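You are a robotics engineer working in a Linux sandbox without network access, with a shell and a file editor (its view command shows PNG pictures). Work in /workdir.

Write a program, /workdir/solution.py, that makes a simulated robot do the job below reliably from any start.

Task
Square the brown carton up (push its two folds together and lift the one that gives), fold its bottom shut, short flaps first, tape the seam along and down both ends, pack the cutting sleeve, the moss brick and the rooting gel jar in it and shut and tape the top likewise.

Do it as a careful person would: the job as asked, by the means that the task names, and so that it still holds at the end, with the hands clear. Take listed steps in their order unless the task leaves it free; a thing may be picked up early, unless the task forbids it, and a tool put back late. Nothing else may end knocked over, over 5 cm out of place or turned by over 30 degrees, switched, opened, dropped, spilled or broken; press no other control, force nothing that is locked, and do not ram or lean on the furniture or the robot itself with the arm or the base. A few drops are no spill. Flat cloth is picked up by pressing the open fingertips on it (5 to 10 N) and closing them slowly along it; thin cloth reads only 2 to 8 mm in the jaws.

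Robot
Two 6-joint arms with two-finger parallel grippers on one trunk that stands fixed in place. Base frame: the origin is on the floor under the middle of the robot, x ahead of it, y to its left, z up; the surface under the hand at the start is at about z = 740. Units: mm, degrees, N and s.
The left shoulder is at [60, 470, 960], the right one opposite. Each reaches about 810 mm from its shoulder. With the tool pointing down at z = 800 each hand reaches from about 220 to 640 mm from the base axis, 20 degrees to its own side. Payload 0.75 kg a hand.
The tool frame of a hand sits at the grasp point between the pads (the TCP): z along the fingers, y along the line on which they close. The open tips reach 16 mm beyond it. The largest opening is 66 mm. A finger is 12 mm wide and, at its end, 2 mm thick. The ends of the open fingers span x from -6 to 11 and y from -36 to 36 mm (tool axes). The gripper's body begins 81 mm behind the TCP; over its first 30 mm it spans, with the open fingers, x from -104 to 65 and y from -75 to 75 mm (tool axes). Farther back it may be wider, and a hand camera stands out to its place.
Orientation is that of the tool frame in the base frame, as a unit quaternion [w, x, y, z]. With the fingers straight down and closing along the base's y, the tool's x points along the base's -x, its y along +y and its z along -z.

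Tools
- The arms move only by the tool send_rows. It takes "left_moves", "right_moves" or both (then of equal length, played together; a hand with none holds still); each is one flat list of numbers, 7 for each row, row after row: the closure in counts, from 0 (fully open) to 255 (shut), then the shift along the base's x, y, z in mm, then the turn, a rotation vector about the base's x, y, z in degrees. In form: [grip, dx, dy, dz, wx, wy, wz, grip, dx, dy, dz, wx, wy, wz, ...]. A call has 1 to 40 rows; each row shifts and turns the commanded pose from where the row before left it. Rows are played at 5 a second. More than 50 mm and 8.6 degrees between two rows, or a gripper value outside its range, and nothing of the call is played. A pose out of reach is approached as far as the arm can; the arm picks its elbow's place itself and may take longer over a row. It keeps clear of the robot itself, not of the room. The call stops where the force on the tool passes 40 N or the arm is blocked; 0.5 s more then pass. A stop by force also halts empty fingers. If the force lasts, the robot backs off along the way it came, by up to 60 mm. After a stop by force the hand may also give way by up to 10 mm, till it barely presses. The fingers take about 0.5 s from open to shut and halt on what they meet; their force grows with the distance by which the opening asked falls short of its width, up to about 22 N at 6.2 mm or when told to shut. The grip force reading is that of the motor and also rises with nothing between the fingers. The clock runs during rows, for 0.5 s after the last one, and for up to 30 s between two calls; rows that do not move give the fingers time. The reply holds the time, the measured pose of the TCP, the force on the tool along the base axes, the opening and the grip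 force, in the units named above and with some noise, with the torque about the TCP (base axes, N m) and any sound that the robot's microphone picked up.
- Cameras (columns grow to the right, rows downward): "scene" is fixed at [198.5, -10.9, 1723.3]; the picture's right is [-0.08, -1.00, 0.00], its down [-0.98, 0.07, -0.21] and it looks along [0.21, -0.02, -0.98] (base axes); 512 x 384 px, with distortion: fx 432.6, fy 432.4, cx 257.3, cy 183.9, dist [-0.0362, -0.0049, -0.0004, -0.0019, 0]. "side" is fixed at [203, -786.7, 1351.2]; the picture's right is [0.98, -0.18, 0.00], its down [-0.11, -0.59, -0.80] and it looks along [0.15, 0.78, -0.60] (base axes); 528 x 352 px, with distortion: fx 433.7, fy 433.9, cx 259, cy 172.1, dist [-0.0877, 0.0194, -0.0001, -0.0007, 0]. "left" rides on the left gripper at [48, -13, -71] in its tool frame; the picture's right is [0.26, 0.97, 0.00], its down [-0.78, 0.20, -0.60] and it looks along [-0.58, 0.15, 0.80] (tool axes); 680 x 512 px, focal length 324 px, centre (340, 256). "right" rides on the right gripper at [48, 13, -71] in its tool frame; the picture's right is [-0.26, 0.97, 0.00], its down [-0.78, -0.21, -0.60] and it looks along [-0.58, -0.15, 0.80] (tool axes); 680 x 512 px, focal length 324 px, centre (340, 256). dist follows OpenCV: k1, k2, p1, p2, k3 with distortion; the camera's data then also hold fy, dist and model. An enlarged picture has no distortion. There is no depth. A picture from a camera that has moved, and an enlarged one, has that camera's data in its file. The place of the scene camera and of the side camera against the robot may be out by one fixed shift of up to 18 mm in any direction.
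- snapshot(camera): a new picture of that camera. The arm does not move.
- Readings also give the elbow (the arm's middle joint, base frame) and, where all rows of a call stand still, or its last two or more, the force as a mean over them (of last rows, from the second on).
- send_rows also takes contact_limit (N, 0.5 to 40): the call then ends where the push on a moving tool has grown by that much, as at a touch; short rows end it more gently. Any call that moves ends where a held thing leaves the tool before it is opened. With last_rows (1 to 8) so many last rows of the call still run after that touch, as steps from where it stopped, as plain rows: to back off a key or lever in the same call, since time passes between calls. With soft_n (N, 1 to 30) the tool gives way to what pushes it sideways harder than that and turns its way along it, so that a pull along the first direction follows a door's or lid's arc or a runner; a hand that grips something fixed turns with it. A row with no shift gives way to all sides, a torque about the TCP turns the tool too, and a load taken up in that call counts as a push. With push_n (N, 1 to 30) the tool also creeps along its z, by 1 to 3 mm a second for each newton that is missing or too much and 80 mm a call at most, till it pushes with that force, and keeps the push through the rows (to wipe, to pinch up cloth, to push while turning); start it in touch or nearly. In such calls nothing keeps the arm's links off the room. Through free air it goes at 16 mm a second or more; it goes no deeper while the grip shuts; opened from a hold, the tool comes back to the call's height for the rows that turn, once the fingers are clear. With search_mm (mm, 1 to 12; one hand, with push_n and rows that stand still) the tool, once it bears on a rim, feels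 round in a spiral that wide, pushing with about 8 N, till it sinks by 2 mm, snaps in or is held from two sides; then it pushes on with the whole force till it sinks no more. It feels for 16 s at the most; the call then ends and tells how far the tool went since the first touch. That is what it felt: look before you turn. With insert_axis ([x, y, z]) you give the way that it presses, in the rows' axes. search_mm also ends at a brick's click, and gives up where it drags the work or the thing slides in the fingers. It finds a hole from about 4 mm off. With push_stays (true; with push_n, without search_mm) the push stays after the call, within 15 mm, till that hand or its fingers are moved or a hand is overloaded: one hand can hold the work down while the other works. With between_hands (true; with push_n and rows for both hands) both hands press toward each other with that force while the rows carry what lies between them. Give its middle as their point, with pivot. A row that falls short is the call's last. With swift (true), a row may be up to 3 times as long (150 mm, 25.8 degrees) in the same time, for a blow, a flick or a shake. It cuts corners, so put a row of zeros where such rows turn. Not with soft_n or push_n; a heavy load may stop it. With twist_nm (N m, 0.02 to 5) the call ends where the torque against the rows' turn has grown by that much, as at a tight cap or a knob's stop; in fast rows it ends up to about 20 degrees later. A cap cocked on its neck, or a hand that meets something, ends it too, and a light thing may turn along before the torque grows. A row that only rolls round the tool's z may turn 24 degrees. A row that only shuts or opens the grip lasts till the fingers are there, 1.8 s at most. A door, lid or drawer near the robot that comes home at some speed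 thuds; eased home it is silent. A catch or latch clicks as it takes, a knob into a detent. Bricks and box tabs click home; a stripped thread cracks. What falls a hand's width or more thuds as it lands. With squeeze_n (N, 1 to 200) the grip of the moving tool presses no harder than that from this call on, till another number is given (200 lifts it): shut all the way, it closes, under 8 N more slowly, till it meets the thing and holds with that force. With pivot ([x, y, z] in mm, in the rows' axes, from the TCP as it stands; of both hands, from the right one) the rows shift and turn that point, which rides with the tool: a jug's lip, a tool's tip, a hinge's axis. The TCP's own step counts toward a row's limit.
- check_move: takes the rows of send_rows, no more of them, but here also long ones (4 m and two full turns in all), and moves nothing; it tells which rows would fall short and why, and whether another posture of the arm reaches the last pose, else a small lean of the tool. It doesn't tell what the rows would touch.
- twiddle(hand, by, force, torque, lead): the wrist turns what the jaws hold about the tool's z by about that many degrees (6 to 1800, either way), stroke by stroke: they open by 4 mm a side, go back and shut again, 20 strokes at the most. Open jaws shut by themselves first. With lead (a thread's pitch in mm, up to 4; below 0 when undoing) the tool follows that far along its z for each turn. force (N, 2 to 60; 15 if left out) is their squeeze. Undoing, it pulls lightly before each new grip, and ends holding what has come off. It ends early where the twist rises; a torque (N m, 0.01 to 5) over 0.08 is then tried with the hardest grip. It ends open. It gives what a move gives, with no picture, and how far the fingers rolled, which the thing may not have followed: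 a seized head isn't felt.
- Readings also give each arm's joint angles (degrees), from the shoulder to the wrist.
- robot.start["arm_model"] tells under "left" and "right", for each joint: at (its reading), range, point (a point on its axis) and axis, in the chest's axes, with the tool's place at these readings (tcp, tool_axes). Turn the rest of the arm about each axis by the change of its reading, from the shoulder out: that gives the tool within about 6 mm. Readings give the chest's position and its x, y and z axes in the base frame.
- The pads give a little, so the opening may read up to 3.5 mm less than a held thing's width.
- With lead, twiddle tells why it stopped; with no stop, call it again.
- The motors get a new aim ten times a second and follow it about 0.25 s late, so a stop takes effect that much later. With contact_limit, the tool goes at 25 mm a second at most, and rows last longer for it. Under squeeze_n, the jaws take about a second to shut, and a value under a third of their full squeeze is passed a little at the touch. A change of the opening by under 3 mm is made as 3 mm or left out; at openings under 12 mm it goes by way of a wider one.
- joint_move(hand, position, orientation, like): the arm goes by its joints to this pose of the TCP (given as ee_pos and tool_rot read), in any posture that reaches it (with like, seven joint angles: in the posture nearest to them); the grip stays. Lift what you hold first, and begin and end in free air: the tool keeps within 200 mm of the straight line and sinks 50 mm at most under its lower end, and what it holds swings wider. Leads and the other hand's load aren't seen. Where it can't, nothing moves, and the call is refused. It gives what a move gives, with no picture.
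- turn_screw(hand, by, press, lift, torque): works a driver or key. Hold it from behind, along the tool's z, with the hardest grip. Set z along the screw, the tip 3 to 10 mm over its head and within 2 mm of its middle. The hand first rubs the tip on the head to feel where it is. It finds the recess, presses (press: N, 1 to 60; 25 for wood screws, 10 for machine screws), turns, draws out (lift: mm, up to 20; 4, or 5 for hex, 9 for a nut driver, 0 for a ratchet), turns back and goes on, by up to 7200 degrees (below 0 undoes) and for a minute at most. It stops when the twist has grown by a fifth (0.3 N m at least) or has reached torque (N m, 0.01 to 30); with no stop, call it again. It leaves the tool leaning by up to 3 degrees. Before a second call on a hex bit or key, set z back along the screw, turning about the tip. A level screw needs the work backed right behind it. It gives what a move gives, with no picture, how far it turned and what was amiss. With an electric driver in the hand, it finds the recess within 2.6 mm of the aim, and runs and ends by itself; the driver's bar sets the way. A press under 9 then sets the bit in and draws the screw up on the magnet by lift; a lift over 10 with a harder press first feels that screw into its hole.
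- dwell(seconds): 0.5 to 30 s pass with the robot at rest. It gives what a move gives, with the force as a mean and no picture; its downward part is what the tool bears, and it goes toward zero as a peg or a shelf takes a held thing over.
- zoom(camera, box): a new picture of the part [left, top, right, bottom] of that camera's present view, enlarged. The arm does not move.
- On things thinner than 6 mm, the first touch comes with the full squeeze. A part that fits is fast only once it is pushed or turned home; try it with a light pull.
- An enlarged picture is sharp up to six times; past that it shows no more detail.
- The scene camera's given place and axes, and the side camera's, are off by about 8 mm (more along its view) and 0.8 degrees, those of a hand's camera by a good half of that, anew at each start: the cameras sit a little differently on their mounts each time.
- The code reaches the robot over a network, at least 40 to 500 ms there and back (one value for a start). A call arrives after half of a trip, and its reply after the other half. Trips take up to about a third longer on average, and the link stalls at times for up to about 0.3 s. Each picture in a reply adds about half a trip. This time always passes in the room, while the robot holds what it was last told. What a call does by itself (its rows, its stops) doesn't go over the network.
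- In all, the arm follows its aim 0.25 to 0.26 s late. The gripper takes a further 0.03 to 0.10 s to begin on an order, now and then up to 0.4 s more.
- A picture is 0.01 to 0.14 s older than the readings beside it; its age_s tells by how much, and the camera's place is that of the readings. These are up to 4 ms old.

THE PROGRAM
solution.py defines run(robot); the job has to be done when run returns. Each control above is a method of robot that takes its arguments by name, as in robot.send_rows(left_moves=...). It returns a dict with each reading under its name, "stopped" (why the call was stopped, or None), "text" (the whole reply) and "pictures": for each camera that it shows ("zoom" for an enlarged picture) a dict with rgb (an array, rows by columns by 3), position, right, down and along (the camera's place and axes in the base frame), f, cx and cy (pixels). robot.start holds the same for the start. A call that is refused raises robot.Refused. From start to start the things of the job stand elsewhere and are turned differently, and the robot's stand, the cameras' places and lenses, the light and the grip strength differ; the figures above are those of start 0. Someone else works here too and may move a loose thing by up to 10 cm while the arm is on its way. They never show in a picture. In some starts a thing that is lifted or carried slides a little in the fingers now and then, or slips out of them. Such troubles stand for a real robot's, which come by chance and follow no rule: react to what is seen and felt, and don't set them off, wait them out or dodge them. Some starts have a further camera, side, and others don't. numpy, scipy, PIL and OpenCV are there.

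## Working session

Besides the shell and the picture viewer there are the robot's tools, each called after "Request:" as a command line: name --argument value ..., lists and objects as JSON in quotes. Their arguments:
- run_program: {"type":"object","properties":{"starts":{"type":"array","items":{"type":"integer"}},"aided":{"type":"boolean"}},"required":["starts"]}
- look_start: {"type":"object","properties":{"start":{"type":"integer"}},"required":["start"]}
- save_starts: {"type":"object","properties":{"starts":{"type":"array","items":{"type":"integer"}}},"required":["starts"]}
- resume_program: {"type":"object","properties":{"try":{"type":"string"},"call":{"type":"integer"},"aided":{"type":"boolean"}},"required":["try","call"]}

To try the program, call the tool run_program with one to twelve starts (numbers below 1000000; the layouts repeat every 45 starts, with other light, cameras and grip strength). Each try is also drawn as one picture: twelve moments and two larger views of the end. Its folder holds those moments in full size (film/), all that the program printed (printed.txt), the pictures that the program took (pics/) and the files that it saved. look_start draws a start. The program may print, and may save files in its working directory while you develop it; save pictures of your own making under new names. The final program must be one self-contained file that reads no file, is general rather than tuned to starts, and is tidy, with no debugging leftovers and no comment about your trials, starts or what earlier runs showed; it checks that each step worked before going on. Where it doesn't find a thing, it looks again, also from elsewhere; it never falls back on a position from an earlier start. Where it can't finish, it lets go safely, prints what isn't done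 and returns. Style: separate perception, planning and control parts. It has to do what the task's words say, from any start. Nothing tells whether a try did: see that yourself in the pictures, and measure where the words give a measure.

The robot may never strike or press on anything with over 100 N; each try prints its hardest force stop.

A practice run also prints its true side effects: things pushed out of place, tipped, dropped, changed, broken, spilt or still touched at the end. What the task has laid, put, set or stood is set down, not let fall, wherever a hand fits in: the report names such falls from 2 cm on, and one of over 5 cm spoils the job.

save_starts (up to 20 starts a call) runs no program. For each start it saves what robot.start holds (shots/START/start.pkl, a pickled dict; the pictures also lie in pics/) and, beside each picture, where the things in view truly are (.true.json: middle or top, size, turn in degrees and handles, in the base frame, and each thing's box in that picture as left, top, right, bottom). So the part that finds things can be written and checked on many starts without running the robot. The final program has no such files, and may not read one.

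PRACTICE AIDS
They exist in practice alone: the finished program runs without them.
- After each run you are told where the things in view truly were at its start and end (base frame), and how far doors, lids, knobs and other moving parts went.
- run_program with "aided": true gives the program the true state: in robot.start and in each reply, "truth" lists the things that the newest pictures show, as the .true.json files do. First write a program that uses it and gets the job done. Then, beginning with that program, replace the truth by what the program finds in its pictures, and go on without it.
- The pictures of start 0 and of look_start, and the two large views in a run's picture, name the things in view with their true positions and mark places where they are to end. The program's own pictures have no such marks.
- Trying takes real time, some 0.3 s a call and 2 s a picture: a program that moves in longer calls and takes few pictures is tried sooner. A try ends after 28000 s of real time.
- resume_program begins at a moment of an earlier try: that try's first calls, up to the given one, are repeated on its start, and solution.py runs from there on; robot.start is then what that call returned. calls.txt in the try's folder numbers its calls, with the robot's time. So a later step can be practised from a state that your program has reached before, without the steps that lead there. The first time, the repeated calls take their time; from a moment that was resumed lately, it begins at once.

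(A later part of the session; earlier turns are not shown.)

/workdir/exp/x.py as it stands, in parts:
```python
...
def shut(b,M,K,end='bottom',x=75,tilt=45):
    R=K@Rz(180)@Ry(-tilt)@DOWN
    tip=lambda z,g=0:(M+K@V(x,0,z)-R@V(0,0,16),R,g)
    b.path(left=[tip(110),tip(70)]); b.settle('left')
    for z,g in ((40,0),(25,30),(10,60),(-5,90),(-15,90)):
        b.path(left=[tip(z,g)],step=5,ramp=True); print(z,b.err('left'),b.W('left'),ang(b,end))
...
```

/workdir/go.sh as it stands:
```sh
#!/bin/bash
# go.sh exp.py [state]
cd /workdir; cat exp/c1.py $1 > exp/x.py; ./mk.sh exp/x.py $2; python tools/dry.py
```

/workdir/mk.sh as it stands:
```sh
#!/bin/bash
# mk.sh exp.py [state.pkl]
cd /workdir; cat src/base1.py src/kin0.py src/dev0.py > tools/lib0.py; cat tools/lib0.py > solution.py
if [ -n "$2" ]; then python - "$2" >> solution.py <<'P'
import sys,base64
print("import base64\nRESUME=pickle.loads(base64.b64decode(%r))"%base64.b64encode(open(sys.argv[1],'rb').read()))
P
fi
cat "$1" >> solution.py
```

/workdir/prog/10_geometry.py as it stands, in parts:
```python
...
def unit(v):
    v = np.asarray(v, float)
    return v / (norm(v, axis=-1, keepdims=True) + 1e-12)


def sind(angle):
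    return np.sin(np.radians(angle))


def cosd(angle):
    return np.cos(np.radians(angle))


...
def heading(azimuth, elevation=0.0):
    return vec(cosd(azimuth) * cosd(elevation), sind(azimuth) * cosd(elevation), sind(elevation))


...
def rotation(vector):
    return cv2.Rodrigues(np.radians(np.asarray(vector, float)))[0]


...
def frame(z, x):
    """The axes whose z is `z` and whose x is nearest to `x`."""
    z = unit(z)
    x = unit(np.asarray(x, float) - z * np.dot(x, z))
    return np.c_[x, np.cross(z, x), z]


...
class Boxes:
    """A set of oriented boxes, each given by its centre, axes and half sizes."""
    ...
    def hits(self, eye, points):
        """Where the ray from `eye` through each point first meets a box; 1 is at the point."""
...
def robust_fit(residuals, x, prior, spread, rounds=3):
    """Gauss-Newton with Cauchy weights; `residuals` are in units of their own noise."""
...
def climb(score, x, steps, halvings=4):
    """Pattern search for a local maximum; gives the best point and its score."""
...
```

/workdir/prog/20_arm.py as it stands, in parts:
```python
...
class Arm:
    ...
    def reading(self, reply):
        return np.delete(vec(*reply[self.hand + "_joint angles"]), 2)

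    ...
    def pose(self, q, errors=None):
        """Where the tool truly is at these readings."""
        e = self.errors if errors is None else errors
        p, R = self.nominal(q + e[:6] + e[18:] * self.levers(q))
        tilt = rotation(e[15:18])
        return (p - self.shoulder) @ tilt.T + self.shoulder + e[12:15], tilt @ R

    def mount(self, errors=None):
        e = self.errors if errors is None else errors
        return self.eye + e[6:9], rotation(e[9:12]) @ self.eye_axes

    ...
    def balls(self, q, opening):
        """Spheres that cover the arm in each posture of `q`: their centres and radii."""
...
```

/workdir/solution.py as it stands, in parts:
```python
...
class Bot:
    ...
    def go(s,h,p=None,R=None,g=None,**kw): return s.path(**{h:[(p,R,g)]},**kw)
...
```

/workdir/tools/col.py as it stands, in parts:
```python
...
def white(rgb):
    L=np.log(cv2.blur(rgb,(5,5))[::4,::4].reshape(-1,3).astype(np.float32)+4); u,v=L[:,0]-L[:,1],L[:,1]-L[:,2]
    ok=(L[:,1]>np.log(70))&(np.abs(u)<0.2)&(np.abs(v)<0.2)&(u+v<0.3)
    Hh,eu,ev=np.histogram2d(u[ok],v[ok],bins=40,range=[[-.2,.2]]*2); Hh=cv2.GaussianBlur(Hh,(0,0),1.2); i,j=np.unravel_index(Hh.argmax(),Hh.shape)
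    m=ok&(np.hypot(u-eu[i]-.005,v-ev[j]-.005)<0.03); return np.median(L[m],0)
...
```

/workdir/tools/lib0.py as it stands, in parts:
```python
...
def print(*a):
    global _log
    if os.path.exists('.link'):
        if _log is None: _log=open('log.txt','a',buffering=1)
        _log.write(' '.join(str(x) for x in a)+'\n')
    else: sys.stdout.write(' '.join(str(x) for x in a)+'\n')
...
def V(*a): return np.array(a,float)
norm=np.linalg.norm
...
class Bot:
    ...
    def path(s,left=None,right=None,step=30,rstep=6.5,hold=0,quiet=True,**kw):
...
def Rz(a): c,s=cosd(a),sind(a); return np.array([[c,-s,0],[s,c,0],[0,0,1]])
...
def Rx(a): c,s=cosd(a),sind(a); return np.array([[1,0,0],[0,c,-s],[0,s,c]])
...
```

```bash
cd /workdir; cat > prog/30_things.py <<'E'
# ======================================================================================
# Models: the things
# ======================================================================================

class Carton:
    """A state of the carton.

    Its own x runs along the long walls, y across them and z to the end called upper. Walls and
    flaps are numbered round the tube from the long wall at -y. `shear` is the angle between
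    two walls, and a flap's angle is 0 in line with its wall and 90 when shut.
    """

    LONG, SHORT, FLAP, CARD, RIM, LOW_RIM = 220.0, 150.0, 76.0, 3.5, 50.5, 47.0
    X, Y, Z, YAW, LEAN, SHEAR, UPPER, LOWER = 0, 1, 2, 3, slice(4, 6), 6, slice(7, 11), slice(11, 15)

    def __init__(self, lying, state):
        self.lying, self.state = lying, np.array(state, float)
        self.place, self.yaw, self.shear = self.state[:3], self.state[self.YAW], self.state[self.SHEAR]
        self.upper, self.lower = self.state[self.UPPER], self.state[self.LOWER]
        self.slant = self.SHORT * heading(self.shear)
        self.R = rotation([*self.state[self.LEAN], 0]) @ Rz(self.yaw) @ Rx(90 * lying)
        self.centre = self.place + self.R @ self.slant / 2 * lying

    @classmethod
    def flat(cls, x, y, yaw):
        """Flat on the table; (x, y) is the middle of the wall that lies lowest."""
        return cls(True, [x, y, TABLE + cls.CARD, yaw, 0, 0, 2] + [0] * 8)

    def changed(self, **values):
        state = self.state.copy()
        for name, value in values.items():
            state[getattr(self, name.upper())] = value
        return Carton(self.lying, state)

    def folds(self):
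        """The four creases between the walls, at half height."""
        first = -vec(self.LONG, 0, 0) / 2 - self.slant / 2
        steps = [vec(0, 0, 0), vec(self.LONG, 0, 0), vec(self.LONG, 0, 0) + self.slant, self.slant]
        return self.centre + (first + steps) @ self.R.T

    def boxes(self):
        """Twelve panels: each wall, followed by its upper and its lower flap."""
        folds, axis, parts = self.folds(), self.R[:, 2], []
        for i in range(4):
            a, b = folds[i], folds[(i + 1) % 4]
            along, middle, half = unit(b - a), (a + b) / 2, norm(b - a) / 2
            inward, rim = np.cross(axis, along), (self.RIM, self.LOW_RIM)[i % 2]
            parts.append((middle - inward * self.CARD / 2, np.c_[along, axis, inward], (half, rim, self.CARD / 2)))
            for end, angle in ((axis, self.upper[i]), (-axis, self.lower[i])):
                out = end * cosd(angle) + inward * sind(angle)
                face = inward * cosd(angle) - end * sind(angle)
                parts.append((middle + end * rim + out * self.FLAP / 2 - face * self.CARD / 2,
                              np.c_[along, out, face], (half - 3, self.FLAP / 2, self.CARD / 2)))
        return Boxes(parts)


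E
cat > prog/40_view.py <<'E'
# ======================================================================================
# Perception: pictures, and how a model is compared with them
# ======================================================================================

def table_white(rgb):
    """The log colour of the table top, which is the commonest light grey in a picture."""
    tone = np.log(cv2.blur(rgb, (5, 5))[::4, ::4].reshape(-1, 3) + 4.0)
    u, v, level = chroma(tone)
    grey = (level > np.log(70)) & (np.abs(u) < 0.2) & (np.abs(v) < 0.2) & (u + v < 0.3)
    if grey.sum() < 200:
        return np.full(3, np.nan)
    counts, us, vs = np.histogram2d(u[grey], v[grey], bins=40, range=[[-0.2, 0.2]] * 2)
    i, j = np.unravel_index(cv2.GaussianBlur(counts, (0, 0), 1.2).argmax(), counts.shape)
    return np.median(tone[grey & (np.hypot(u - us[i] - 0.005, v - vs[j] - 0.005) < 0.03)], axis=0)


def chroma(tone):
    """Red against green, green against blue, and the level, of colours in log units."""
    return tone[..., 0] - tone[..., 1], tone[..., 1] - tone[..., 2], tone[..., 1]


def is_card(tone):
    u, v, level = chroma(tone)
    return (u > 0.08) & (v > 0.09) & (v < 2.4 * u) & (u < 0.55) & (u < 1.25 * v) & (level > -1.7)


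class View:
    """One picture of a hand's camera, with the camera's true place."""

    COARSE = 4

    def __init__(self, picture, arm, q, robot_balls):
        self.rgb, self.arm, self.q = picture["rgb"], arm, q
        self.focal, self.centre = picture["f"], vec(picture["cx"], picture["cy"]) - 0.5
        self.size = vec(*self.rgb.shape[1::-1])
        self.image = cv2.GaussianBlur(self.rgb.astype(np.float32), (0, 0), 0.7)
        self.white = table_white(self.rgb)
        self.eye, self.axes = arm.camera(q)
        self.hidden = np.zeros(self.rgb.shape[:2], np.uint8)
        for centre, radius in zip(*robot_balls):
            depth = self.depth(centre)
            if depth > radius + 8:
                rim = centre + radius * RING @ frame(centre - self.eye, self.axes[:, 0]).T
                cv2.fillConvexPoly(self.hidden, self.project(rim).round().astype(np.int32), 1)

    def depth(self, points):
        return (points - self.eye) @ self.axes[:, 2]

    def project(self, points, camera=None):
        eye, axes = camera or (self.eye, self.axes)
        local = (points - eye) @ axes
        return self.centre + self.focal * local[..., :2] / np.maximum(local[..., 2:], 5)

    def ray(self, pixels):
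        flat = (pixels - self.centre) / self.focal
        return np.concatenate([flat, np.ones_like(flat[..., :1])], axis=-1) @ self.axes.T

    def sample(self, pixels):
        return cv2.remap(self.image, pixels.astype(np.float32), None, cv2.INTER_LINEAR,
                         borderMode=cv2.BORDER_REPLICATE)

    def tone(self, colours):
        return np.log(colours + 4) - self.white.astype(np.float32)

    def shows(self, pixels):
        """Whether these pixels lie in the picture and show something else than the robot."""
        inside = ((pixels > 1) & (pixels < self.size - 2)).all(axis=-1)
        column, row = np.moveaxis(np.where(inside[..., None], pixels + 0.5, 0).astype(int), -1, 0)
        return inside & (self.hidden[row, column] == 0)

    def votes(self, belongs):
        """A coarse map: 1 where the colour belongs to a thing, -1 where not, 0 where unknown."""
        tone = self.tone(self.image)
        fine = np.where(belongs(tone), 1, np.where(tone[..., 1] > -1.5, -1, 0)) * (1 - self.hidden)
        return cv2.resize(fine.astype(np.float32), None, fx=1 / self.COARSE, fy=1 / self.COARSE,
                          interpolation=cv2.INTER_AREA)

    def silhouette(self, boxes):
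        """The coarse pixels that the boxes cover."""
        mask = np.zeros((self.size[::-1] / self.COARSE).astype(int), np.uint8)
        corners = ((self.project(boxes.corners()) + 0.5) / self.COARSE - 0.5) * 16
        for polygon in corners.astype(np.int32):
            cv2.fillConvexPoly(mask, cv2.convexHull(polygon), 1, shift=4)
        return mask


RING = np.array([heading(angle) for angle in range(0, 360, 30)])


class Edges(namedtuple("Edges", "panel local pixel normal outer")):
    """Points on the edges of panels, and where they are in one picture."""

    def chosen(self, which, offset=0.0):
        moved = self._replace(pixel=self.pixel + self.normal * np.reshape(offset, (-1, 1)))
        return Edges(*(field[which] for field in moved))

    def misfit(self, boxes, view, camera=None):
        """How far, in pixels across each edge, the model lies from these points."""
        return ((view.project(boxes.points(self.panel, self.local), camera) - self.pixel) * self.normal).sum(1)


def visible_edges(boxes, view, spacing=8.0):
    """The edges of thin panels that a view should show, with normals that point off the panel."""
    panel, local, tangent, outward = [], [], [], []
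    for i, (centre, axes, half) in enumerate(boxes):
        facing = np.sign((view.eye - centre) @ axes[:, 2])
        for run, side in itertools.product((0, 1), (-1, 1)):
            count = max(2, int(2 * half[run] / spacing))
            points = np.full((count, 3), facing)
            points[:, run], points[:, 1 - run] = (np.arange(count) + 0.5) / count * 2 - 1, side
            local.append(points)
            panel += [i] * count
            tangent += [axes[:, run]] * count
            outward += [axes[:, 1 - run] * side] * count
    panel, local, tangent, outward = np.array(panel), np.vstack(local), np.array(tangent), np.array(outward)
    points = boxes.points(panel, local)
    pixel, distance = view.project(points), norm(points - view.eye, axis=1)
    normal = unit(view.project(points + tangent) - pixel)[:, ::-1] * (1, -1)
    width = ((view.project(points + outward) - pixel) * normal).sum(1)
    normal *= np.sign(width)[:, None]

    def gap(probe):
        return (boxes.hits(view.eye, probe) - 1) * distance

    def clear(mm):
        return np.isinf(gap(view.eye + view.ray(pixel + normal * (mm * view.focal / distance)[:, None])))

    seen = view.shows(pixel) & (view.depth(points) > 30) & (np.abs(width) * distance > 0.2 * view.focal)
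    seen &= (gap(points - 0.3 * outward) > -0.8) & (gap(points - 5 * outward) > -0.8)
    seen &= np.abs(gap(points + 1.5 * outward)) > 0.4
    return Edges(panel, local, pixel, normal, clear(9) & clear(18)).chosen(seen)


def profiles(view, edges, offsets):
    """Colours across each edge point, and whether the picture shows them."""
    pixels = edges.pixel[:, None] + edges.normal[:, None] * offsets[:, None]
    along = edges.normal[:, None, ::-1] * (1, -1)
    return sum(view.sample(pixels + along * k) for k in (-1.5, 0, 1.5)) / 3, view.shows(pixels)


def nearest_outline(view, edges, reach):
    """Move outer edge points to the nearest place where card gives way to the table."""
    if not len(edges.panel):
        return edges
    offsets = np.arange(-reach - 6, reach + 7.0)
    colours, shown = profiles(view, edges, offsets)
    tone = view.tone(colours)
    u, v, level = chroma(tone)
    card = is_card(tone) & shown
    grey = ~card & shown & (level > -0.9) & (np.hypot(u, v) < 0.2)

    def at(array, k):
        return array[:, 6 + k:len(offsets) - 6 + k]

    border = at(card, -6) & at(card, -3) & at(card, 0) & ~at(card, 1) & (at(grey, 3) | at(grey, 5) | at(grey, 6))
    nearest = np.where(border, np.abs(offsets[6:-6]), np.inf).argmin(1)
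    return edges.chosen(border.any(1) & edges.outer, offsets[6 + nearest] + 0.5)


def contrast(colours):
    """The strength of the change at each place of the profiles, mostly of its hue."""
    change = (colours[:, 2:] - colours[:, :-2]) / (colours[:, :6].mean((1, 2))[:, None, None] + 10)
    level = change.mean(2)
    return np.pad(np.sqrt(level ** 2 + 4 * ((change - level[..., None]) ** 2).mean(2)), ((0, 0), (1, 1)))


def nearest_edges(view, edges, reach):
    """Move edge points to the first clear step in the picture, coming from their panel."""
    if not len(edges.panel):
        return edges
    offsets = np.arange(-reach - 3, reach + 3.1, 0.5)
    colours, shown = profiles(view, edges, offsets)
    strength = contrast(colours)
    middle = strength[:, 6:-6]
    peak = (middle >= strength[:, 5:-7]) & (middle > strength[:, 7:-5])
    peak &= (middle > 0.035) & (middle > 0.35 * middle.max(1, keepdims=True))
    i, j = np.arange(len(peak)), peak.argmax(1) + 6
    before, top, after = strength[i, j - 1], strength[i, j], strength[i, j + 1]
    offset = offsets[j] + 0.25 * (before - after) / np.minimum(before - 2 * top + after, -1e-9)
    tone = view.tone(colours)
    return edges.chosen(peak.any(1) & shown.all(1) & is_card(tone[i, j - 5]) & (tone[:, -1, 1] > -1.9), offset)


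def fit_to_edges(views, scene, x, spread, reaches, prior=None):
    """Refine `x`; `scene(x)` gives the panels and a camera pose (or None) for each view.

    Also gives, for each view, the share of the model's edge points that the picture bears out.
    """
    prior = x if prior is None else prior
    for reach in reaches:
        boxes, cameras = scene(x)
        for view, camera in zip(views, cameras):
            view.eye, view.axes = camera or (view.eye, view.axes)
        expected = [visible_edges(boxes, view) for view in views]
        search = nearest_outline if reach > 6 else nearest_edges
        found = [search(view, edges, reach) for view, edges in zip(views, expected)]

        def residuals(trial):
            boxes, cameras = scene(trial)
            misfits = [edges.misfit(boxes, view, camera) for edges, view, camera in zip(found, views, cameras)]
            return np.concatenate(misfits) / max(0.5, reach / 5)

        x = robust_fit(residuals, x, prior, spread, rounds=2)
    boxes, cameras = scene(x)
    shares = [(np.abs(edges.misfit(boxes, view, camera)) < 1.3).sum() / max(len(wanted.panel), 1)
              for edges, wanted, view, camera in zip(found, expected, views, cameras)]
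    return x, np.array(shares)


E
cat > prog/42_carton.py <<'E'
# ======================================================================================
# Perception: the carton, and the arms' errors against it
# ======================================================================================

def silhouette_score(views):
    """A function that tells which share of the card in the views a carton state explains."""
    votes = [view.votes(is_card) for view in views]
    total = sum(np.maximum(vote, 0).sum() for vote in votes) + 1

    def score(carton):
        boxes = carton.boxes()
        return sum((vote * view.silhouette(boxes)).sum() for view, vote in zip(views, votes)) / total

    return score


def search_carton(views, guess, reach, yaws):
    """The best place for a carton shaped like `guess`, within `reach` of it and turned by `yaws`."""
    score = silhouette_score(views)

    def placed(x):
        return guess.changed(x=x[0], y=x[1], yaw=x[2])

    shifts = np.arange(-(reach // 50), reach // 50 + 1) * 50
    trials = [vec(*guess.place[:2], guess.yaw) + step for step in itertools.product(shifts, shifts, yaws)]
    trials.sort(key=lambda x: -score(placed(x)))
    peaks = [climb(lambda x: score(placed(x)), x, (20, 20, 10)) for x in trials[:3]]
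    best, value = max(peaks, key=lambda peak: peak[1])
    return placed(best), value


def calibrate(views, carton):
    """Fit both arms' errors and the flat carton's place to the views; tells how well each agrees."""
    arms = {view.arm.hand: view.arm for view in views}

    def split(x):
        return carton.changed(x=x[0], y=x[1], yaw=x[2]), dict(zip(arms, x[3:].reshape(-1, 24)))

    def scene(x):
        flat, errors = split(x)
        return flat.boxes(), [view.arm.camera(view.q, errors[view.arm.hand]) for view in views]

    x = np.concatenate([[*carton.place[:2], carton.yaw], *(arm.errors for arm in arms.values())])
    prior = np.r_[x[:3], np.zeros(len(x) - 3)]
    spread = np.concatenate([[40, 40, 8], *(Arm.ERROR_SPREAD for _ in arms)])
    x, shares = fit_to_edges(views, scene, x, spread, (50, 35, 20, 10, 5, 3, 2.5), prior)
    carton, errors = split(x)
    for hand, arm in arms.items():
        arm.errors = errors[hand]
    return carton, shares


E
cat > dev/build.sh <<'E'
#!/bin/bash
# build.sh : final program -> dev/prog.py
cd /workdir; cat prog/*.py > dev/prog.py
E
chmod +x dev/build.sh; dev/build.sh
cat > dev/t_cal.py <<'E'
import sys,pickle,time; sys.path.insert(0,'/workdir/dev')
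from prog import *
np.set_printoptions(precision=2,suppress=True,linewidth=200)
for n in ('060_start43','060_start5','060_start17'):
    d=pickle.load(open(f'/workdir/runs/{n}/cal.pkl','rb')); t=[t for t in d['start']['truth'] if t['name']=='brown carton'][0]
    res=[]
    for sub in (slice(None),slice(0,None,3),slice(1,None,3)):
        arms={h:Arm(h,d['start']) for h in HANDS}; V=[]
        for e in d['data'][sub]:
            a=arms[e['h']]; q=a.reading(e['read']); c,r=a.balls(q[None],66); V.append(View(e['pic'],a,q,(c[0],r)))
        for h in HANDS:
            w=np.nanmedian([v.white for v in V if v.arm.hand==h],0)
            for v in V:
                if v.arm.hand==h: v.white=w
        t0=time.time(); top=sorted(V,key=lambda v:v.axes[2,2])[:4]
        c,s=search_carton(top,Carton.flat(420,-150,-90),150,(-30,0,30)); t1=time.time()
        c2,sh=calibrate(V,c); print(n,len(V),t['centre'],t['yaw'],c.state[[0,1,3]],round(s,2),c2.state[[0,1,3]],'share',np.sort(sh)[[0,1,len(sh)//2]],round(t1-t0,1),round(time.time()-t1,1))
        res.append({h:arms[h].pose(np.array([arms[h].reading(e['read']) for e in d['data'] if e['h']==h]))[0] for h in HANDS})
        if len(res)>1: print('   tcp diff',[np.abs(res[-1][h]-res[0][h]).max(0) for h in HANDS])
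        else: print(*[arms[h].errors for h in HANDS],sep='\n')
ims=[]
for v in V[::6]:
    im=v.rgb[:,:,::-1].copy(); im[v.hidden>0,2]=140; E=visible_edges(c2.boxes(),v)
    for p in E.pixel: cv2.circle(im,tuple(p.round().astype(int)),1,(255,0,0),-1)
    ims.append(im)
cv2.imwrite('/workdir/view/a.png',cv2.resize(np.vstack([np.hstack(ims[:2]),np.hstack(ims[2:4])]),None,fx=.7,fy=.7,interpolation=cv2.INTER_AREA))
E
python dev/t_cal.py
```

```text
060_start43 68 [430.0, -145.0, 742.0] -90.0 [ 442.5  -140.    -93.75] 0.75 [ 428.42 -148.8   -90.52] share [0.46 0.5  0.92] 0.2 11.2
[-0.08  0.23 -0.34  1.64 -0.59  3.32  1.87  0.57  1.64  0.37 -0.22 -0.15 -1.22  0.69 -2.02 -0.34 -0.33 -0.01  0.    0.16 -0.02 -0.39 -0.31  0.  ]
[-0.26  0.07  0.37 -0.34  1.07  2.1   6.09  1.   -1.71 -0.3  -0.45  0.09 -0.04 -0.58 -0.7   0.13 -0.17 -0.09  0.   -0.04 -0.14  0.15 -0.19  0.  ]
060_start43 23 [430.0, -145.0, 742.0] -90.0 [ 437.5 -140.   -90. ] 0.74 [ 429.72 -147.58  -90.47] share [0.68 0.78 0.93] 0.2 3.8
   tcp diff [array([1.91, 0.82, 1.66]), array([2.19, 1.3 , 2.47])]
060_start43 23 [430.0, -145.0, 742.0] -90.0 [ 435.   -142.5   -91.25] 0.78 [ 428.82 -148.38  -90.55] share [0.46 0.68 0.92] 0.2 3.9
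   tcp diff [array([1.05, 1.63, 0.91]), array([1.12, 0.95, 1.79])]
060_start5 68 [430.0, -195.0, 742.0] -90.0 [ 425. -200.  -90.] 0.74 [ 428.16 -191.19  -89.53] share [0.61 0.69 0.91] 0.2 10.4
[-0.6  -0.06  0.37  0.99  1.82 -0.69 -0.99 -2.52  5.17  0.31 -0.21  0.06 -0.19  2.07  0.3  -0.12 -0.16  0.17  0.   -0.04 -0.1   0.09 -0.09  0.  ]
[-0.48  0.23  0.2   3.34  0.22 -1.52  1.33  4.08 -2.14 -0.06  0.12 -0.11 -0.61 -1.91 -2.29  0.24 -0.34 -0.16  0.   -0.08 -0.75 -0.15  0.21  0.  ]
060_start5 23 [430.0, -195.0, 742.0] -90.0 [ 425. -200.  -90.] 0.73 [ 427.57 -190.96  -89.61] share [0.74 0.81 0.91] 0.2 3.8
   tcp diff [array([0.74, 1.14, 1.13]), array([1.5 , 0.76, 1.18])]
060_start5 23 [430.0, -195.0, 742.0] -90.0 [ 420.  -202.5  -90. ] 0.77 [ 427.91 -192.78  -89.52] share [0.78 0.84 0.91] 0.2 3.7
   tcp diff [array([1.45, 0.44, 0.86]), array([0.62, 2.15, 1.82])]
060_start17 68 [411.0, -132.0, 742.0] -92.0 [ 407.5 -150.   -92.5] 0.75 [ 412.71 -127.    -91.59] share [0.4  0.51 0.88] 0.2 10.7
[ 0.05 -0.5   0.   -2.62  2.21  0.17 -2.29 -3.75  3.    0.1   0.06  0.05 -0.52 -0.68  0.05  0.2   0.27 -0.04  0.    0.15 -0.13  0.06 -0.13  0.  ]
[ 0.05 -0.26 -0.29  1.23 -1.01 -1.93 -3.71  4.25  3.39 -0.07  0.32 -0.14 -0.56  1.19 -0.94  0.17  0.32  0.02  0.    0.02  0.12 -0.09 -0.33  0.  ]
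060_start17 23 [411.0, -132.0, 742.0] -92.0 [ 407.5 -142.5  -90. ] 0.7 [ 413.46 -126.62  -91.59] share [0.58 0.66 0.9 ] 0.2 3.8
   tcp diff [array([1.17, 0.3 , 0.25]), array([0.97, 0.36, 1.72])]
060_start17 23 [411.0, -132.0, 742.0] -92.0 [ 410.  -155.   -92.5] 0.74 [ 413.71 -127.16  -91.61] share [0.59 0.74 0.91] 0.2 3.9
   tcp diff [array([1.24, 1.15, 1.35]), array([1.08, 0.88, 1.11])]
```

View /workdir/view/a.png

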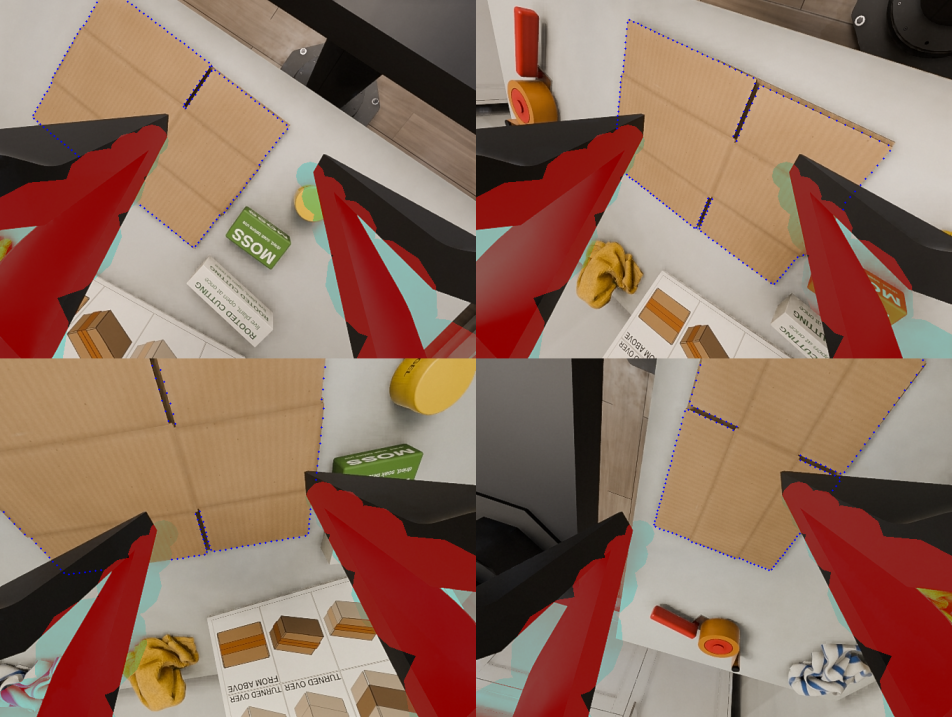

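```bash
cd /workdir; cat > dev/t_fing.py <<'E'
import sys,pickle,time; sys.path.insert(0,'/workdir/dev')
from prog import *
np.set_printoptions(precision=1,suppress=True,linewidth=200)
ERR={'060_start43':([1.87,0.57,1.64,0.37,-0.22,-0.15],[6.09,1,-1.71,-0.3,-0.45,0.09]),'060_start5':([-0.99,-2.52,5.17,0.31,-0.21,0.06],[1.33,4.08,-2.14,-0.06,0.12,-0.11]),'060_start17':([-2.29,-3.75,3.,0.1,0.06,0.05],[-3.71,4.25,3.39,-0.07,0.32,-0.14])}
D=[]
for n in ERR:
    d=pickle.load(open(f'/workdir/runs/{n}/cal.pkl','rb'))
    for h,e in zip(HANDS,ERR[n]):
        a=Arm(h,d['start']); a.errors[6:12]=e; P=[x['pic'] for x in d['data'] if x['h']==h]
        mx=np.percentile([p['rgb'][::2,::2].max(2) for p in P],80,axis=0); m=(mx<0.62*np.percentile(mx,80)).astype(np.uint8); D.append((a.mount(),m))
def draw(x,mt,shape):
    eye,ax=mt; eye=eye+x[8:11]*0; M=np.zeros(shape,np.uint8)
    for s in (-1,1):
        P=np.array([[a,s*b,x[7]] for a in x[:2] for b in (33,33+x[2])]+[[a,s*b,-50] for a in x[3:5] for b in (33+x[6],33+x[5])])
        q=(P-eye)@ax; uv=(vec(339.5,255.5)+324*q[:,:2]/np.maximum(q[:,2:],3))/2
        cv2.fillConvexPoly(M,cv2.convexHull((uv*16).astype(np.int32)),1,shift=4)
    return M
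sc=lambda x,D=D:sum((draw(x,mt,m.shape)*np.where(m,1,-0.15)).sum() for mt,m in D)
x,b=climb(sc,[-6,6,2,-12,25,15,0,16,0,0,0],[2,2,2,3,3,3,1,2,0,0,0],5); print(x)
for e in D: print(climb(lambda x:sc(x,[e]),x,[2,2,2,3,3,3,1,2,0,0,0],5)[0])
ims=[np.dstack([m*255,draw(x,mt,m.shape)*255,m*255]) for mt,m in D]
cv2.imwrite('/workdir/view/a.png',np.vstack([np.hstack(ims[0::2]),np.hstack(ims[1::2])]))
E
python dev/t_fing.py
```

```text
Traceback (most recent call last):
  File "/workdir/dev/t_fing.py", line 19, in <module>
    x,b=climb(sc,[-6,6,2,-12,25,15,0,16,0,0,0],[2,2,2,3,3,3,1,2,0,0,0],5); print(x)
        ~~~~~^^^^^^^^^^^^^^^^^^^^^^^^^^^^^^^^^^^^^^^^^^^^^^^^^^^^^^^^^^^^
  File "/workdir/dev/prog.py", line 182, in climb
    x, steps, best = np.array(x, float), np.array(steps, float), score(x)
                                                                 ~~~~~^^^
  File "/workdir/dev/t_fing.py", line 18, in <lambda>
    sc=lambda x,D=D:sum((draw(x,mt,m.shape)*np.where(m,1,-0.15)).sum() for mt,m in D)
                    ~~~^^^^^^^^^^^^^^^^^^^^^^^^^^^^^^^^^^^^^^^^^^^^^^^^^^^^^^^^^^^^^^
  File "/workdir/dev/t_fing.py", line 18, in <genexpr>
    sc=lambda x,D=D:sum((draw(x,mt,m.shape)*np.where(m,1,-0.15)).sum() for mt,m in D)
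                         ~~~~^^^^^^^^^^^^^^
  File "/workdir/dev/t_fing.py", line 12, in draw
    eye,ax=mt; eye=eye+x[8:11]*0; M=np.zeros(shape,np.uint8)
                   ~~~^~~~~~~~~~
ValueError: operands could not be broadcast together with shapes (3,) (0,) 
```

View /workdir/view/a.png

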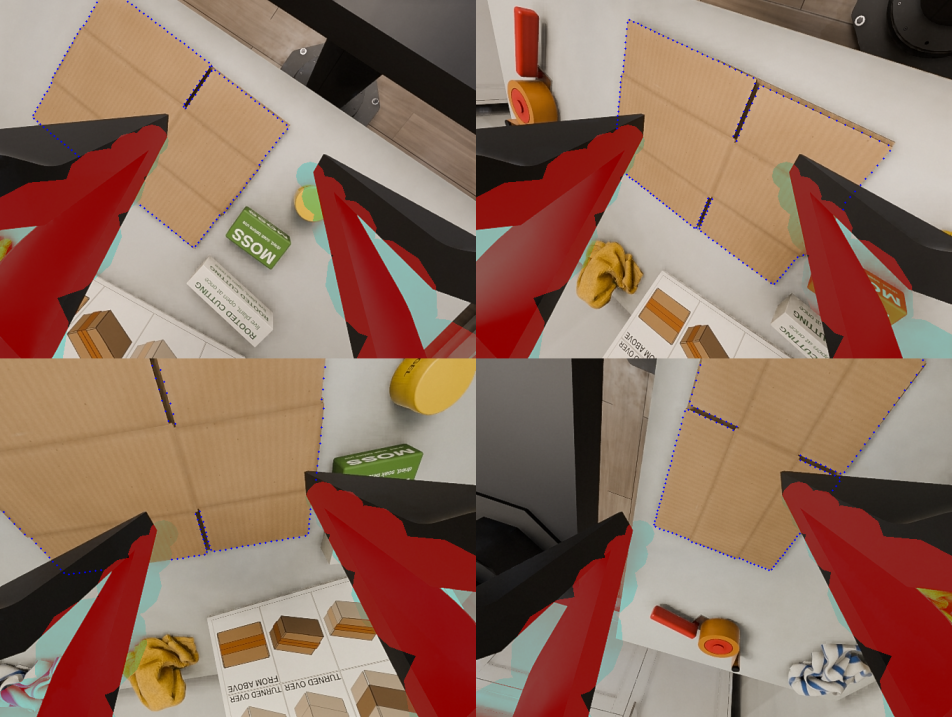

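```bash
cd /workdir; sed -i 's/; eye=eye+x\[8:11\]\*0//; s/16,0,0,0\],\[2,2,2,3,3,3,1,2,0,0,0\]/16],[2,2,2,3,3,3,1,2]/; s/\[2,2,2,3,3,3,1,2,0,0,0\]/[2,2,2,3,3,3,1,2]/' dev/t_fing.py; python dev/t_fing.py
```

```text
[ -0.9   8.2   0.5 -33.2  25.   23.2   9.   17.1]
[ -0.6   8.2   1.8 -38.2  22.4  30.4  11.8  16.9]
[  0.1   8.2   1.2 -44.6  19.8  37.7  12.8  16.1]
[ -1.2   8.2   0.4 -32.6  25.   20.6   9.   16.8]
[ -0.9   8.2   1.1 -44.4  19.8  36.   12.5  15.4]
[ -1.8   8.2   0.6 -33.2  25.   22.7  10.   17.5]
[ -1.1   8.2   0.4 -32.4  25.   20.2   9.   16.1]
```

View /workdir/view/a.png

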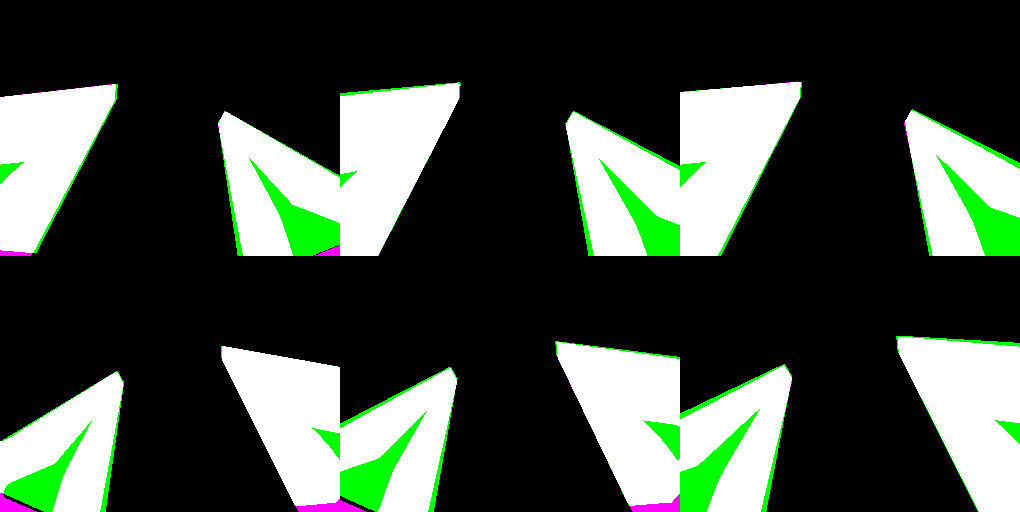

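```bash
cd /workdir
wc -l prog/*
```

```text
   39 prog/00_head.py
  158 prog/10_geometry.py
  114 prog/20_arm.py
   56 prog/30_things.py
  212 prog/40_view.py
   52 prog/42_carton.py
  172 prog/50_motion.py
  165 prog/60_rig.py
   39 prog/70_job.py
 1007 total
```

Request:
run_program --starts '[43,0,1,3]' --aided true

```text
start 43: the program ran to its end; ended at 11 s after 5 calls; force stops 0; side effects: none; picture: runs/061_start43/film.png
truly, at the start (base frame, mm): brown carton middle [430.0, -145.0, 742.0], turned -90.0 degrees; cutting sleeve middle [560.0, 120.0, 759.0], turned -90.0 degrees; brown carton inside top [385.0, -145.0, 818.0], turned -90.0 degrees; moss brick middle [460.0, 120.0, 756.0], turned -90.0 degrees; rooting gel jar middle [360.0, 120.0, 760.0], turned -90.0 degrees; brown carton front bottom flap middle [341.0, -145.0, 742.0], turned to 0.0 degrees (shut 90.0, open 0.0); brown carton left bottom flap middle [345.0, -110.0, 748.0], turned to 0.0 degrees (shut 90.0, open 0.0); brown carton back bottom flap middle [341.0, -295.0, 751.0], turned to 0.0 degrees (shut 90.0, open 0.0); brown carton left wall middle [430.0, -110.0, 748.0], turned to 2.0 degrees (shut 90.0, open 0.0); brown carton back wall middle [430.0, -295.0, 751.0], turned to 178.0 degrees (shut 90.0, open 0.0); brown carton front top flap middle [519.0, -145.0, 742.0], turned to 0.0 degrees (shut 90.0, open 0.0); brown carton left top flap middle [515.0, -110.0, 748.0], turned to 0.0 degrees (shut 90.0, open 0.0); brown carton back top flap middle [519.0, -295.0, 751.0], turned to 0.0 degrees (shut 90.0, open 0.0); red tape gun middle [470.0, -560.0, 769.0], turned 0.0 degrees
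truly, at the end (base frame, mm): brown carton middle [430.0, -145.0, 742.0], turned -90.0 degrees; cutting sleeve middle [560.0, 120.0, 759.0], turned -90.0 degrees; brown carton inside top [385.0, -145.0, 818.0], turned -90.0 degrees; moss brick middle [460.0, 120.0, 756.0], turned -90.0 degrees; rooting gel jar middle [360.0, 120.0, 760.0], turned -90.0 degrees; brown carton back bottom flap middle [341.0, -295.0, 751.0], turned to 0.0 degrees (shut 90.0, open 0.0); brown carton back wall middle [430.0, -295.0, 751.0], turned to 178.0 degrees (shut 90.0, open 0.0); red tape gun middle [470.0, -560.0, 769.0], turned 0.0 degrees; brown carton back top flap middle [519.0, -295.0, 751.0], turned to 0.0 degrees (shut 90.0, open 0.0); brown carton left wall middle [430.0, -110.0, 748.0], turned to 2.0 degrees (shut 90.0, open 0.0); brown carton left bottom flap middle [345.0, -110.0, 748.0], turned to 0.0 degrees (shut 90.0, open 0.0); brown carton left top flap middle [515.0, -110.0, 748.0], turned to 0.0 degrees (shut 90.0, open 0.0); brown carton front bottom flap middle [341.0, -145.0, 742.0], turned to 0.0 degrees (shut 90.0, open 0.0); brown carton front top flap middle [519.0, -145.0, 742.0], turned to 0.0 degrees (shut 90.0, open 0.0)
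truly, parts that move: brown carton front bottom flap turns from 90 (shut) to 0 (open) degrees: 0 at the start, 0 to 0 on the way, 0 at the end; brown carton left bottom flap turns from 90 (shut) to 0 (open) degrees: 0 at the start, 0 to 0 on the way, 0 at the end; brown carton back bottom flap turns from 90 (shut) to 0 (open) degrees: 0 at the start, 0 to 0 on the way, 0 at the end; brown carton left wall turns from 90 (shut) to 0 (open) degrees: 2 at the start, 2 to 2 on the way, 2 at the end; brown carton back wall turns from 90 (shut) to 0 (open) degrees: 178 at the start, 178 to 178 on the way, 178 at the end; brown carton front top flap turns from 90 (shut) to 0 (open) degrees: 0 at the start, 0 to 0 on the way, 0 at the end; brown carton left top flap turns from 90 (shut) to 0 (open) degrees: 0 at the start, 0 to 0 on the way, 0 at the end; brown carton back top flap turns from 90 (shut) to 0 (open) degrees: 0 at the start, 0 to 0 on the way, 0 at the end

start 0: the program ran to its end; ended at 12 s after 5 calls; force stops 0; side effects: none; picture: runs/061_start0/film.png
truly, at the start (base frame, mm): brown carton middle [382.0, -121.0, 742.0], turned -109.0 degrees; cutting sleeve middle [512.0, 123.0, 759.0], turned -100.0 degrees; brown carton inside top [340.0, -106.0, 818.0], turned -109.0 degrees; moss brick middle [394.0, 121.0, 756.0], turned -95.0 degrees; rooting gel jar middle [319.0, 129.0, 760.0], turned -95.0 degrees; brown carton back wall middle [334.0, -263.0, 751.0], turned to 178.0 degrees (shut 90.0, open 0.0); brown carton back top flap middle [419.0, -291.0, 751.0], turned to 0.0 degrees (shut 90.0, open 0.0); brown carton left wall middle [393.0, -87.0, 748.0], turned to 2.0 degrees (shut 90.0, open 0.0); brown carton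 back bottom flap middle [250.0, -234.0, 751.0], turned to 0.0 degrees (shut 90.0, open 0.0); brown carton right wall middle [323.0, -296.0, 744.0], turned to 2.0 degrees (shut 90.0, open 0.0); brown carton front top flap middle [466.0, -149.0, 742.0], turned to 0.0 degrees (shut 90.0, open 0.0); brown carton left top flap middle [474.0, -114.0, 748.0], turned to 0.0 degrees (shut 90.0, open 0.0); brown carton front bottom flap middle [298.0, -92.0, 742.0], turned to 0.0 degrees (shut 90.0, open 0.0); brown carton right top flap middle [404.0, -323.0, 744.0], turned to -0.0 degrees (shut 90.0, open 0.0); brown carton left bottom flap middle [313.0, -60.0, 748.0], turned to 0.0 degrees (shut 90.0, open 0.0); brown carton right bottom flap middle [243.0, -269.0, 744.0], turned to -0.0 degrees (shut 90.0, open 0.0)
truly, at the end (base frame, mm): brown carton middle [382.0, -121.0, 742.0], turned -109.0 degrees; cutting sleeve middle [512.0, 123.0, 759.0], turned -100.0 degrees; brown carton inside top [340.0, -106.0, 818.0], turned -109.0 degrees; moss brick middle [394.0, 121.0, 756.0], turned -95.0 degrees; rooting gel jar middle [319.0, 129.0, 760.0], turned -95.0 degrees; brown carton right top flap middle [404.0, -323.0, 744.0], turned to -0.0 degrees (shut 90.0, open 0.0); brown carton right wall middle [323.0, -296.0, 744.0], turned to 2.0 degrees (shut 90.0, open 0.0); brown carton back top flap middle [419.0, -291.0, 751.0], turned to 0.0 degrees (shut 90.0, open 0.0); brown carton back wall middle [334.0, -263.0, 751.0], turned to 178.0 degrees (shut 90.0, open 0.0); red tape gun middle [431.0, -590.0, 769.0], turned -1.0 degrees; brown carton right bottom flap middle [243.0, -269.0, 744.0], turned to -0.0 degrees (shut 90.0, open 0.0); brown carton back bottom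 flap middle [250.0, -234.0, 751.0], turned to 0.0 degrees (shut 90.0, open 0.0); brown carton left bottom flap middle [313.0, -60.0, 748.0], turned to 0.0 degrees (shut 90.0, open 0.0); brown carton left wall middle [393.0, -87.0, 748.0], turned to 2.0 degrees (shut 90.0, open 0.0); brown carton front bottom flap middle [298.0, -92.0, 742.0], turned to 0.0 degrees (shut 90.0, open 0.0); brown carton left top flap middle [474.0, -114.0, 748.0], turned to 0.0 degrees (shut 90.0, open 0.0)
truly, parts that move: brown carton back wall turns from 90 (shut) to 0 (open) degrees: 178 at the start, 178 to 178 on the way, 178 at the end; brown carton back top flap turns from 90 (shut) to 0 (open) degrees: 0 at the start, 0 to 0 on the way, 0 at the end; brown carton left wall turns from 90 (shut) to 0 (open) degrees: 2 at the start, 2 to 2 on the way, 2 at the end; brown carton back bottom flap turns from 90 (shut) to 0 (open) degrees: 0 at the start, 0 to 0 on the way, 0 at the end; brown carton right wall turns from 90 (shut) to 0 (open) degrees: 2 at the start, 2 to 2 on the way, 2 at the end; brown carton front top flap turns from 90 (shut) to 0 (open) degrees: 0 at the start, 0 to 0 on the way, 0 at the end; brown carton left top flap turns from 90 (shut) to 0 (open) degrees: 0 at the start, 0 to 0 on the way, 0 at the end; brown carton front bottom flap turns from 90 (shut) to 0 (open) degrees: 0 at the start, 0 to 0 on the way, 0 at the end

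start 1: the program ran to its end; ended at 11 s after 5 calls; force stops 0; side effects: none; picture: runs/061_start1/film.png
truly, at the start (base frame, mm): brown carton middle [456.0, -34.0, 742.0], turned -83.0 degrees; cutting sleeve middle [550.0, 180.0, 759.0], turned -79.0 degrees; brown carton inside top [412.0, -40.0, 818.0], turned -83.0 degrees; moss brick middle [453.0, 156.0, 756.0], turned -78.0 degrees; rooting gel jar middle [372.0, 176.0, 760.0], turned -78.0 degrees; brown carton back bottom flap middle [387.0, -194.0, 751.0], turned to 0.0 degrees (shut 90.0, open 0.0); brown carton front bottom flap middle [368.0, -46.0, 742.0], turned to 0.0 degrees (shut 90.0, open 0.0); brown carton left bottom flap middle [368.0, -10.0, 748.0], turned to 0.0 degrees (shut 90.0, open 0.0); brown carton back wall middle [475.0, -183.0, 751.0], turned to 178.0 degrees (shut 90.0, open 0.0); brown carton left wall middle [452.0, 0.0, 748.0], turned to 2.0 degrees (shut 90.0, open 0.0); brown carton back top flap middle [563.0, -172.0, 751.0], turned to 0.0 degrees (shut 90.0, open 0.0); brown carton left top flap middle [536.0, 11.0, 748.0], turned to 0.0 degrees (shut 90.0, open 0.0); brown carton front top flap middle [545.0, -23.0, 742.0], turned to 0.0 degrees (shut 90.0, open 0.0); carton leaflet middle [757.0, 160.0, 873.0], turned -78.0 degrees
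truly, at the end (base frame, mm): brown carton middle [456.0, -34.0, 742.0], turned -83.0 degrees; cutting sleeve middle [550.0, 180.0, 759.0], turned -79.0 degrees; brown carton inside top [412.0, -40.0, 818.0], turned -83.0 degrees; moss brick middle [453.0, 156.0, 756.0], turned -78.0 degrees; rooting gel jar middle [372.0, 176.0, 760.0], turned -78.0 degrees; brown carton left bottom flap middle [368.0, -10.0, 748.0], turned to 0.0 degrees (shut 90.0, open 0.0); brown carton left wall middle [452.0, 0.0, 748.0], turned to 2.0 degrees (shut 90.0, open 0.0); red tape gun middle [495.0, -524.0, 769.0], turned -6.0 degrees; brown carton front bottom flap middle [368.0, -46.0, 742.0], turned to 0.0 degrees (shut 90.0, open 0.0); brown carton left top flap middle [536.0, 11.0, 748.0], turned to 0.0 degrees (shut 90.0, open 0.0); brown carton right bottom flap middle [395.0, -229.0, 744.0], turned to -0.0 degrees (shut 90.0, open 0.0); brown carton front top flap middle [545.0, -23.0, 742.0], turned to 0.0 degrees (shut 90.0, open 0.0); brown carton back bottom flap middle [387.0, -194.0, 751.0], turned to 0.0 degrees (shut 90.0, open 0.0); brown carton back wall middle [475.0, -183.0, 751.0], turned to 178.0 degrees (shut 90.0, open 0.0)
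truly, parts that move: brown carton back bottom flap turns from 90 (shut) to 0 (open) degrees: 0 at the start, 0 to 0 on the way, 0 at the end; brown carton front bottom flap turns from 90 (shut) to 0 (open) degrees: 0 at the start, 0 to 0 on the way, 0 at the end; brown carton left bottom flap turns from 90 (shut) to 0 (open) degrees: 0 at the start, 0 to 0 on the way, 0 at the end; brown carton back wall turns from 90 (shut) to 0 (open) degrees: 178 at the start, 178 to 178 on the way, 178 at the end; brown carton left wall turns from 90 (shut) to 0 (open) degrees: 2 at the start, 2 to 2 on the way, 2 at the end; brown carton back top flap turns from 90 (shut) to 0 (open) degrees: 0 at the start, 0 to 0 on the way, 0 at the end; brown carton left top flap turns from 90 (shut) to 0 (open) degrees: 0 at the start, 0 to 0 on the way, 0 at the end; brown carton front top flap turns from 90 (shut) to 0 (open) degrees: 0 at the start, 0 to 0 on the way, 0 at the end

start 3: the program ran to its end; ended at 12 s after 5 calls; force stops 0; side effects: none; picture: runs/061_start3/film.png
truly, at the start (base frame, mm): brown carton middle [428.0, -191.0, 742.0], turned -106.0 degrees; cutting sleeve middle [558.0, 13.0, 759.0], turned -86.0 degrees; brown carton inside top [385.0, -179.0, 818.0], turned -106.0 degrees; moss brick middle [440.0, -9.0, 756.0], turned -90.0 degrees; rooting gel jar middle [361.0, 13.0, 760.0], turned -96.0 degrees; brown carton back top flap middle [471.0, -360.0, 751.0], turned to 0.0 degrees (shut 90.0, open 0.0); brown carton back wall middle [386.0, -335.0, 751.0], turned to 178.0 degrees (shut 90.0, open 0.0); brown carton right bottom flap middle [294.0, -345.0, 744.0], turned to -0.0 degrees (shut 90.0, open 0.0); brown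 carton back bottom flap middle [301.0, -310.0, 751.0], turned to 0.0 degrees (shut 90.0, open 0.0); brown carton left bottom flap middle [356.0, -134.0, 748.0], turned to 0.0 degrees (shut 90.0, open 0.0); brown carton front top flap middle [513.0, -216.0, 742.0], turned to 0.0 degrees (shut 90.0, open 0.0); brown carton front bottom flap middle [343.0, -166.0, 742.0], turned to 0.0 degrees (shut 90.0, open 0.0); brown carton left wall middle [438.0, -158.0, 748.0], turned to 2.0 degrees (shut 90.0, open 0.0); brown carton left top flap middle [519.0, -182.0, 748.0], turned to 0.0 degrees (shut 90.0, open 0.0); red tape gun middle [486.0, -683.0, 769.0], turned -26.0 degrees
truly, at the end (base frame, mm): brown carton middle [428.0, -191.0, 742.0], turned -106.0 degrees; cutting sleeve middle [558.0, 13.0, 759.0], turned -86.0 degrees; brown carton inside top [385.0, -179.0, 818.0], turned -106.0 degrees; moss brick middle [440.0, -9.0, 756.0], turned -90.0 degrees; rooting gel jar middle [361.0, 13.0, 760.0], turned -96.0 degrees; brown carton back wall middle [386.0, -335.0, 751.0], turned to 178.0 degrees (shut 90.0, open 0.0); brown carton right bottom flap middle [294.0, -345.0, 744.0], turned to -0.0 degrees (shut 90.0, open 0.0); brown carton back bottom flap middle [301.0, -310.0, 751.0], turned to 0.0 degrees (shut 90.0, open 0.0); brown carton back top flap middle [471.0, -360.0, 751.0], turned to 0.0 degrees (shut 90.0, open 0.0); brown carton left bottom flap middle [356.0, -134.0, 748.0], turned to 0.0 degrees (shut 90.0, open 0.0); brown carton left wall middle [438.0, -158.0, 748.0], turned to 2.0 degrees (shut 90.0, open 0.0); brown carton front bottom flap middle [343.0, -166.0, 742.0], turned to 0.0 degrees (shut 90.0, open 0.0); brown carton front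 top flap middle [513.0, -216.0, 742.0], turned to 0.0 degrees (shut 90.0, open 0.0)
truly, parts that move: brown carton back top flap turns from 90 (shut) to 0 (open) degrees: 0 at the start, 0 to 0 on the way, 0 at the end; brown carton back wall turns from 90 (shut) to 0 (open) degrees: 178 at the start, 178 to 178 on the way, 178 at the end; brown carton right bottom flap turns from 90 (shut) to 0 (open) degrees: -0 at the start, -0 to -0 on the way, -0 at the end; brown carton back bottom flap turns from 90 (shut) to 0 (open) degrees: 0 at the start, 0 to 0 on the way, 0 at the end; brown carton left bottom flap turns from 90 (shut) to 0 (open) degrees: 0 at the start, 0 to 0 on the way, 0 at the end; brown carton front top flap turns from 90 (shut) to 0 (open) degrees: 0 at the start, 0 to 0 on the way, 0 at the end; brown carton front bottom flap turns from 90 (shut) to 0 (open) degrees: 0 at the start, 0 to 0 on the way, 0 at the end; brown carton left wall turns from 90 (shut) to 0 (open) degrees: 2 at the start, 2 to 2 on the way, 2 at the end
```

```bash
cd /workdir; cat runs/061_start43/log.txt; cat runs/061_start43/calls.txt | cut -c1-200
```

```text
## survey
Traceback (most recent call last):
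  File "solution.py", line 1073, in run
    getattr(job,name)(*args); save(job,f'{i:02d}',i+1)
    ~~~~~~~~~~~~~~~~~^^^^^^^
  File "solution.py", line 985, in survey
    views.append(rig.look(hand, vec(420, SIDE[hand] * 60 - 120, TABLE), SIDE[hand] * 110, 75, 480))
                 ~~~~~~~~^^^^^^^^^^^^^^^^^^^^^^^^^^^^^^^^^^^^^^^^^^^^^^^^^^^^^^^^^^^^^^^^^^^^^^^^^
  File "solution.py", line 966, in look
    return self.view(hand)
           ~~~~~~~~~^^^^^^
  File "solution.py", line 952, in view
    view = View(self.reply["pictures"][hand], self.arms[hand], self.q(hand), self.opening(hand),
                                                               ~~~~~~^^^^^^
  File "solution.py", line 853, in q
    return self.arms[hand].reading(self.reply)
           ~~~~~~~~~~~~~~~~~~~~~~~^^^^^^^^^^^^
  File "solution.py", line 225, in reading
    return np.delete(vec(*reply[self.hand + "_joint angles"]), 2)
                          ~~~~~^^^^^^^^^^^^^^^^^^^^^^^^^^^^^
KeyError: 'left_joint angles'

[5] error | TRUE baw=178 carton[430, -145, 742] y-90 t0 sleeve[560, 120, 759] y-90 t0 lw=2 brick[460, 120, 756] y-90 t0 gun[470, -560, 769] y0 t0 jar[360, 120, 760] y-90 t0
1 4.0 s send_rows
2 7.0 s send_rows
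3 10.9 s send_rows
4 10.9 s snapshot
5 11.1 s snapshot
```

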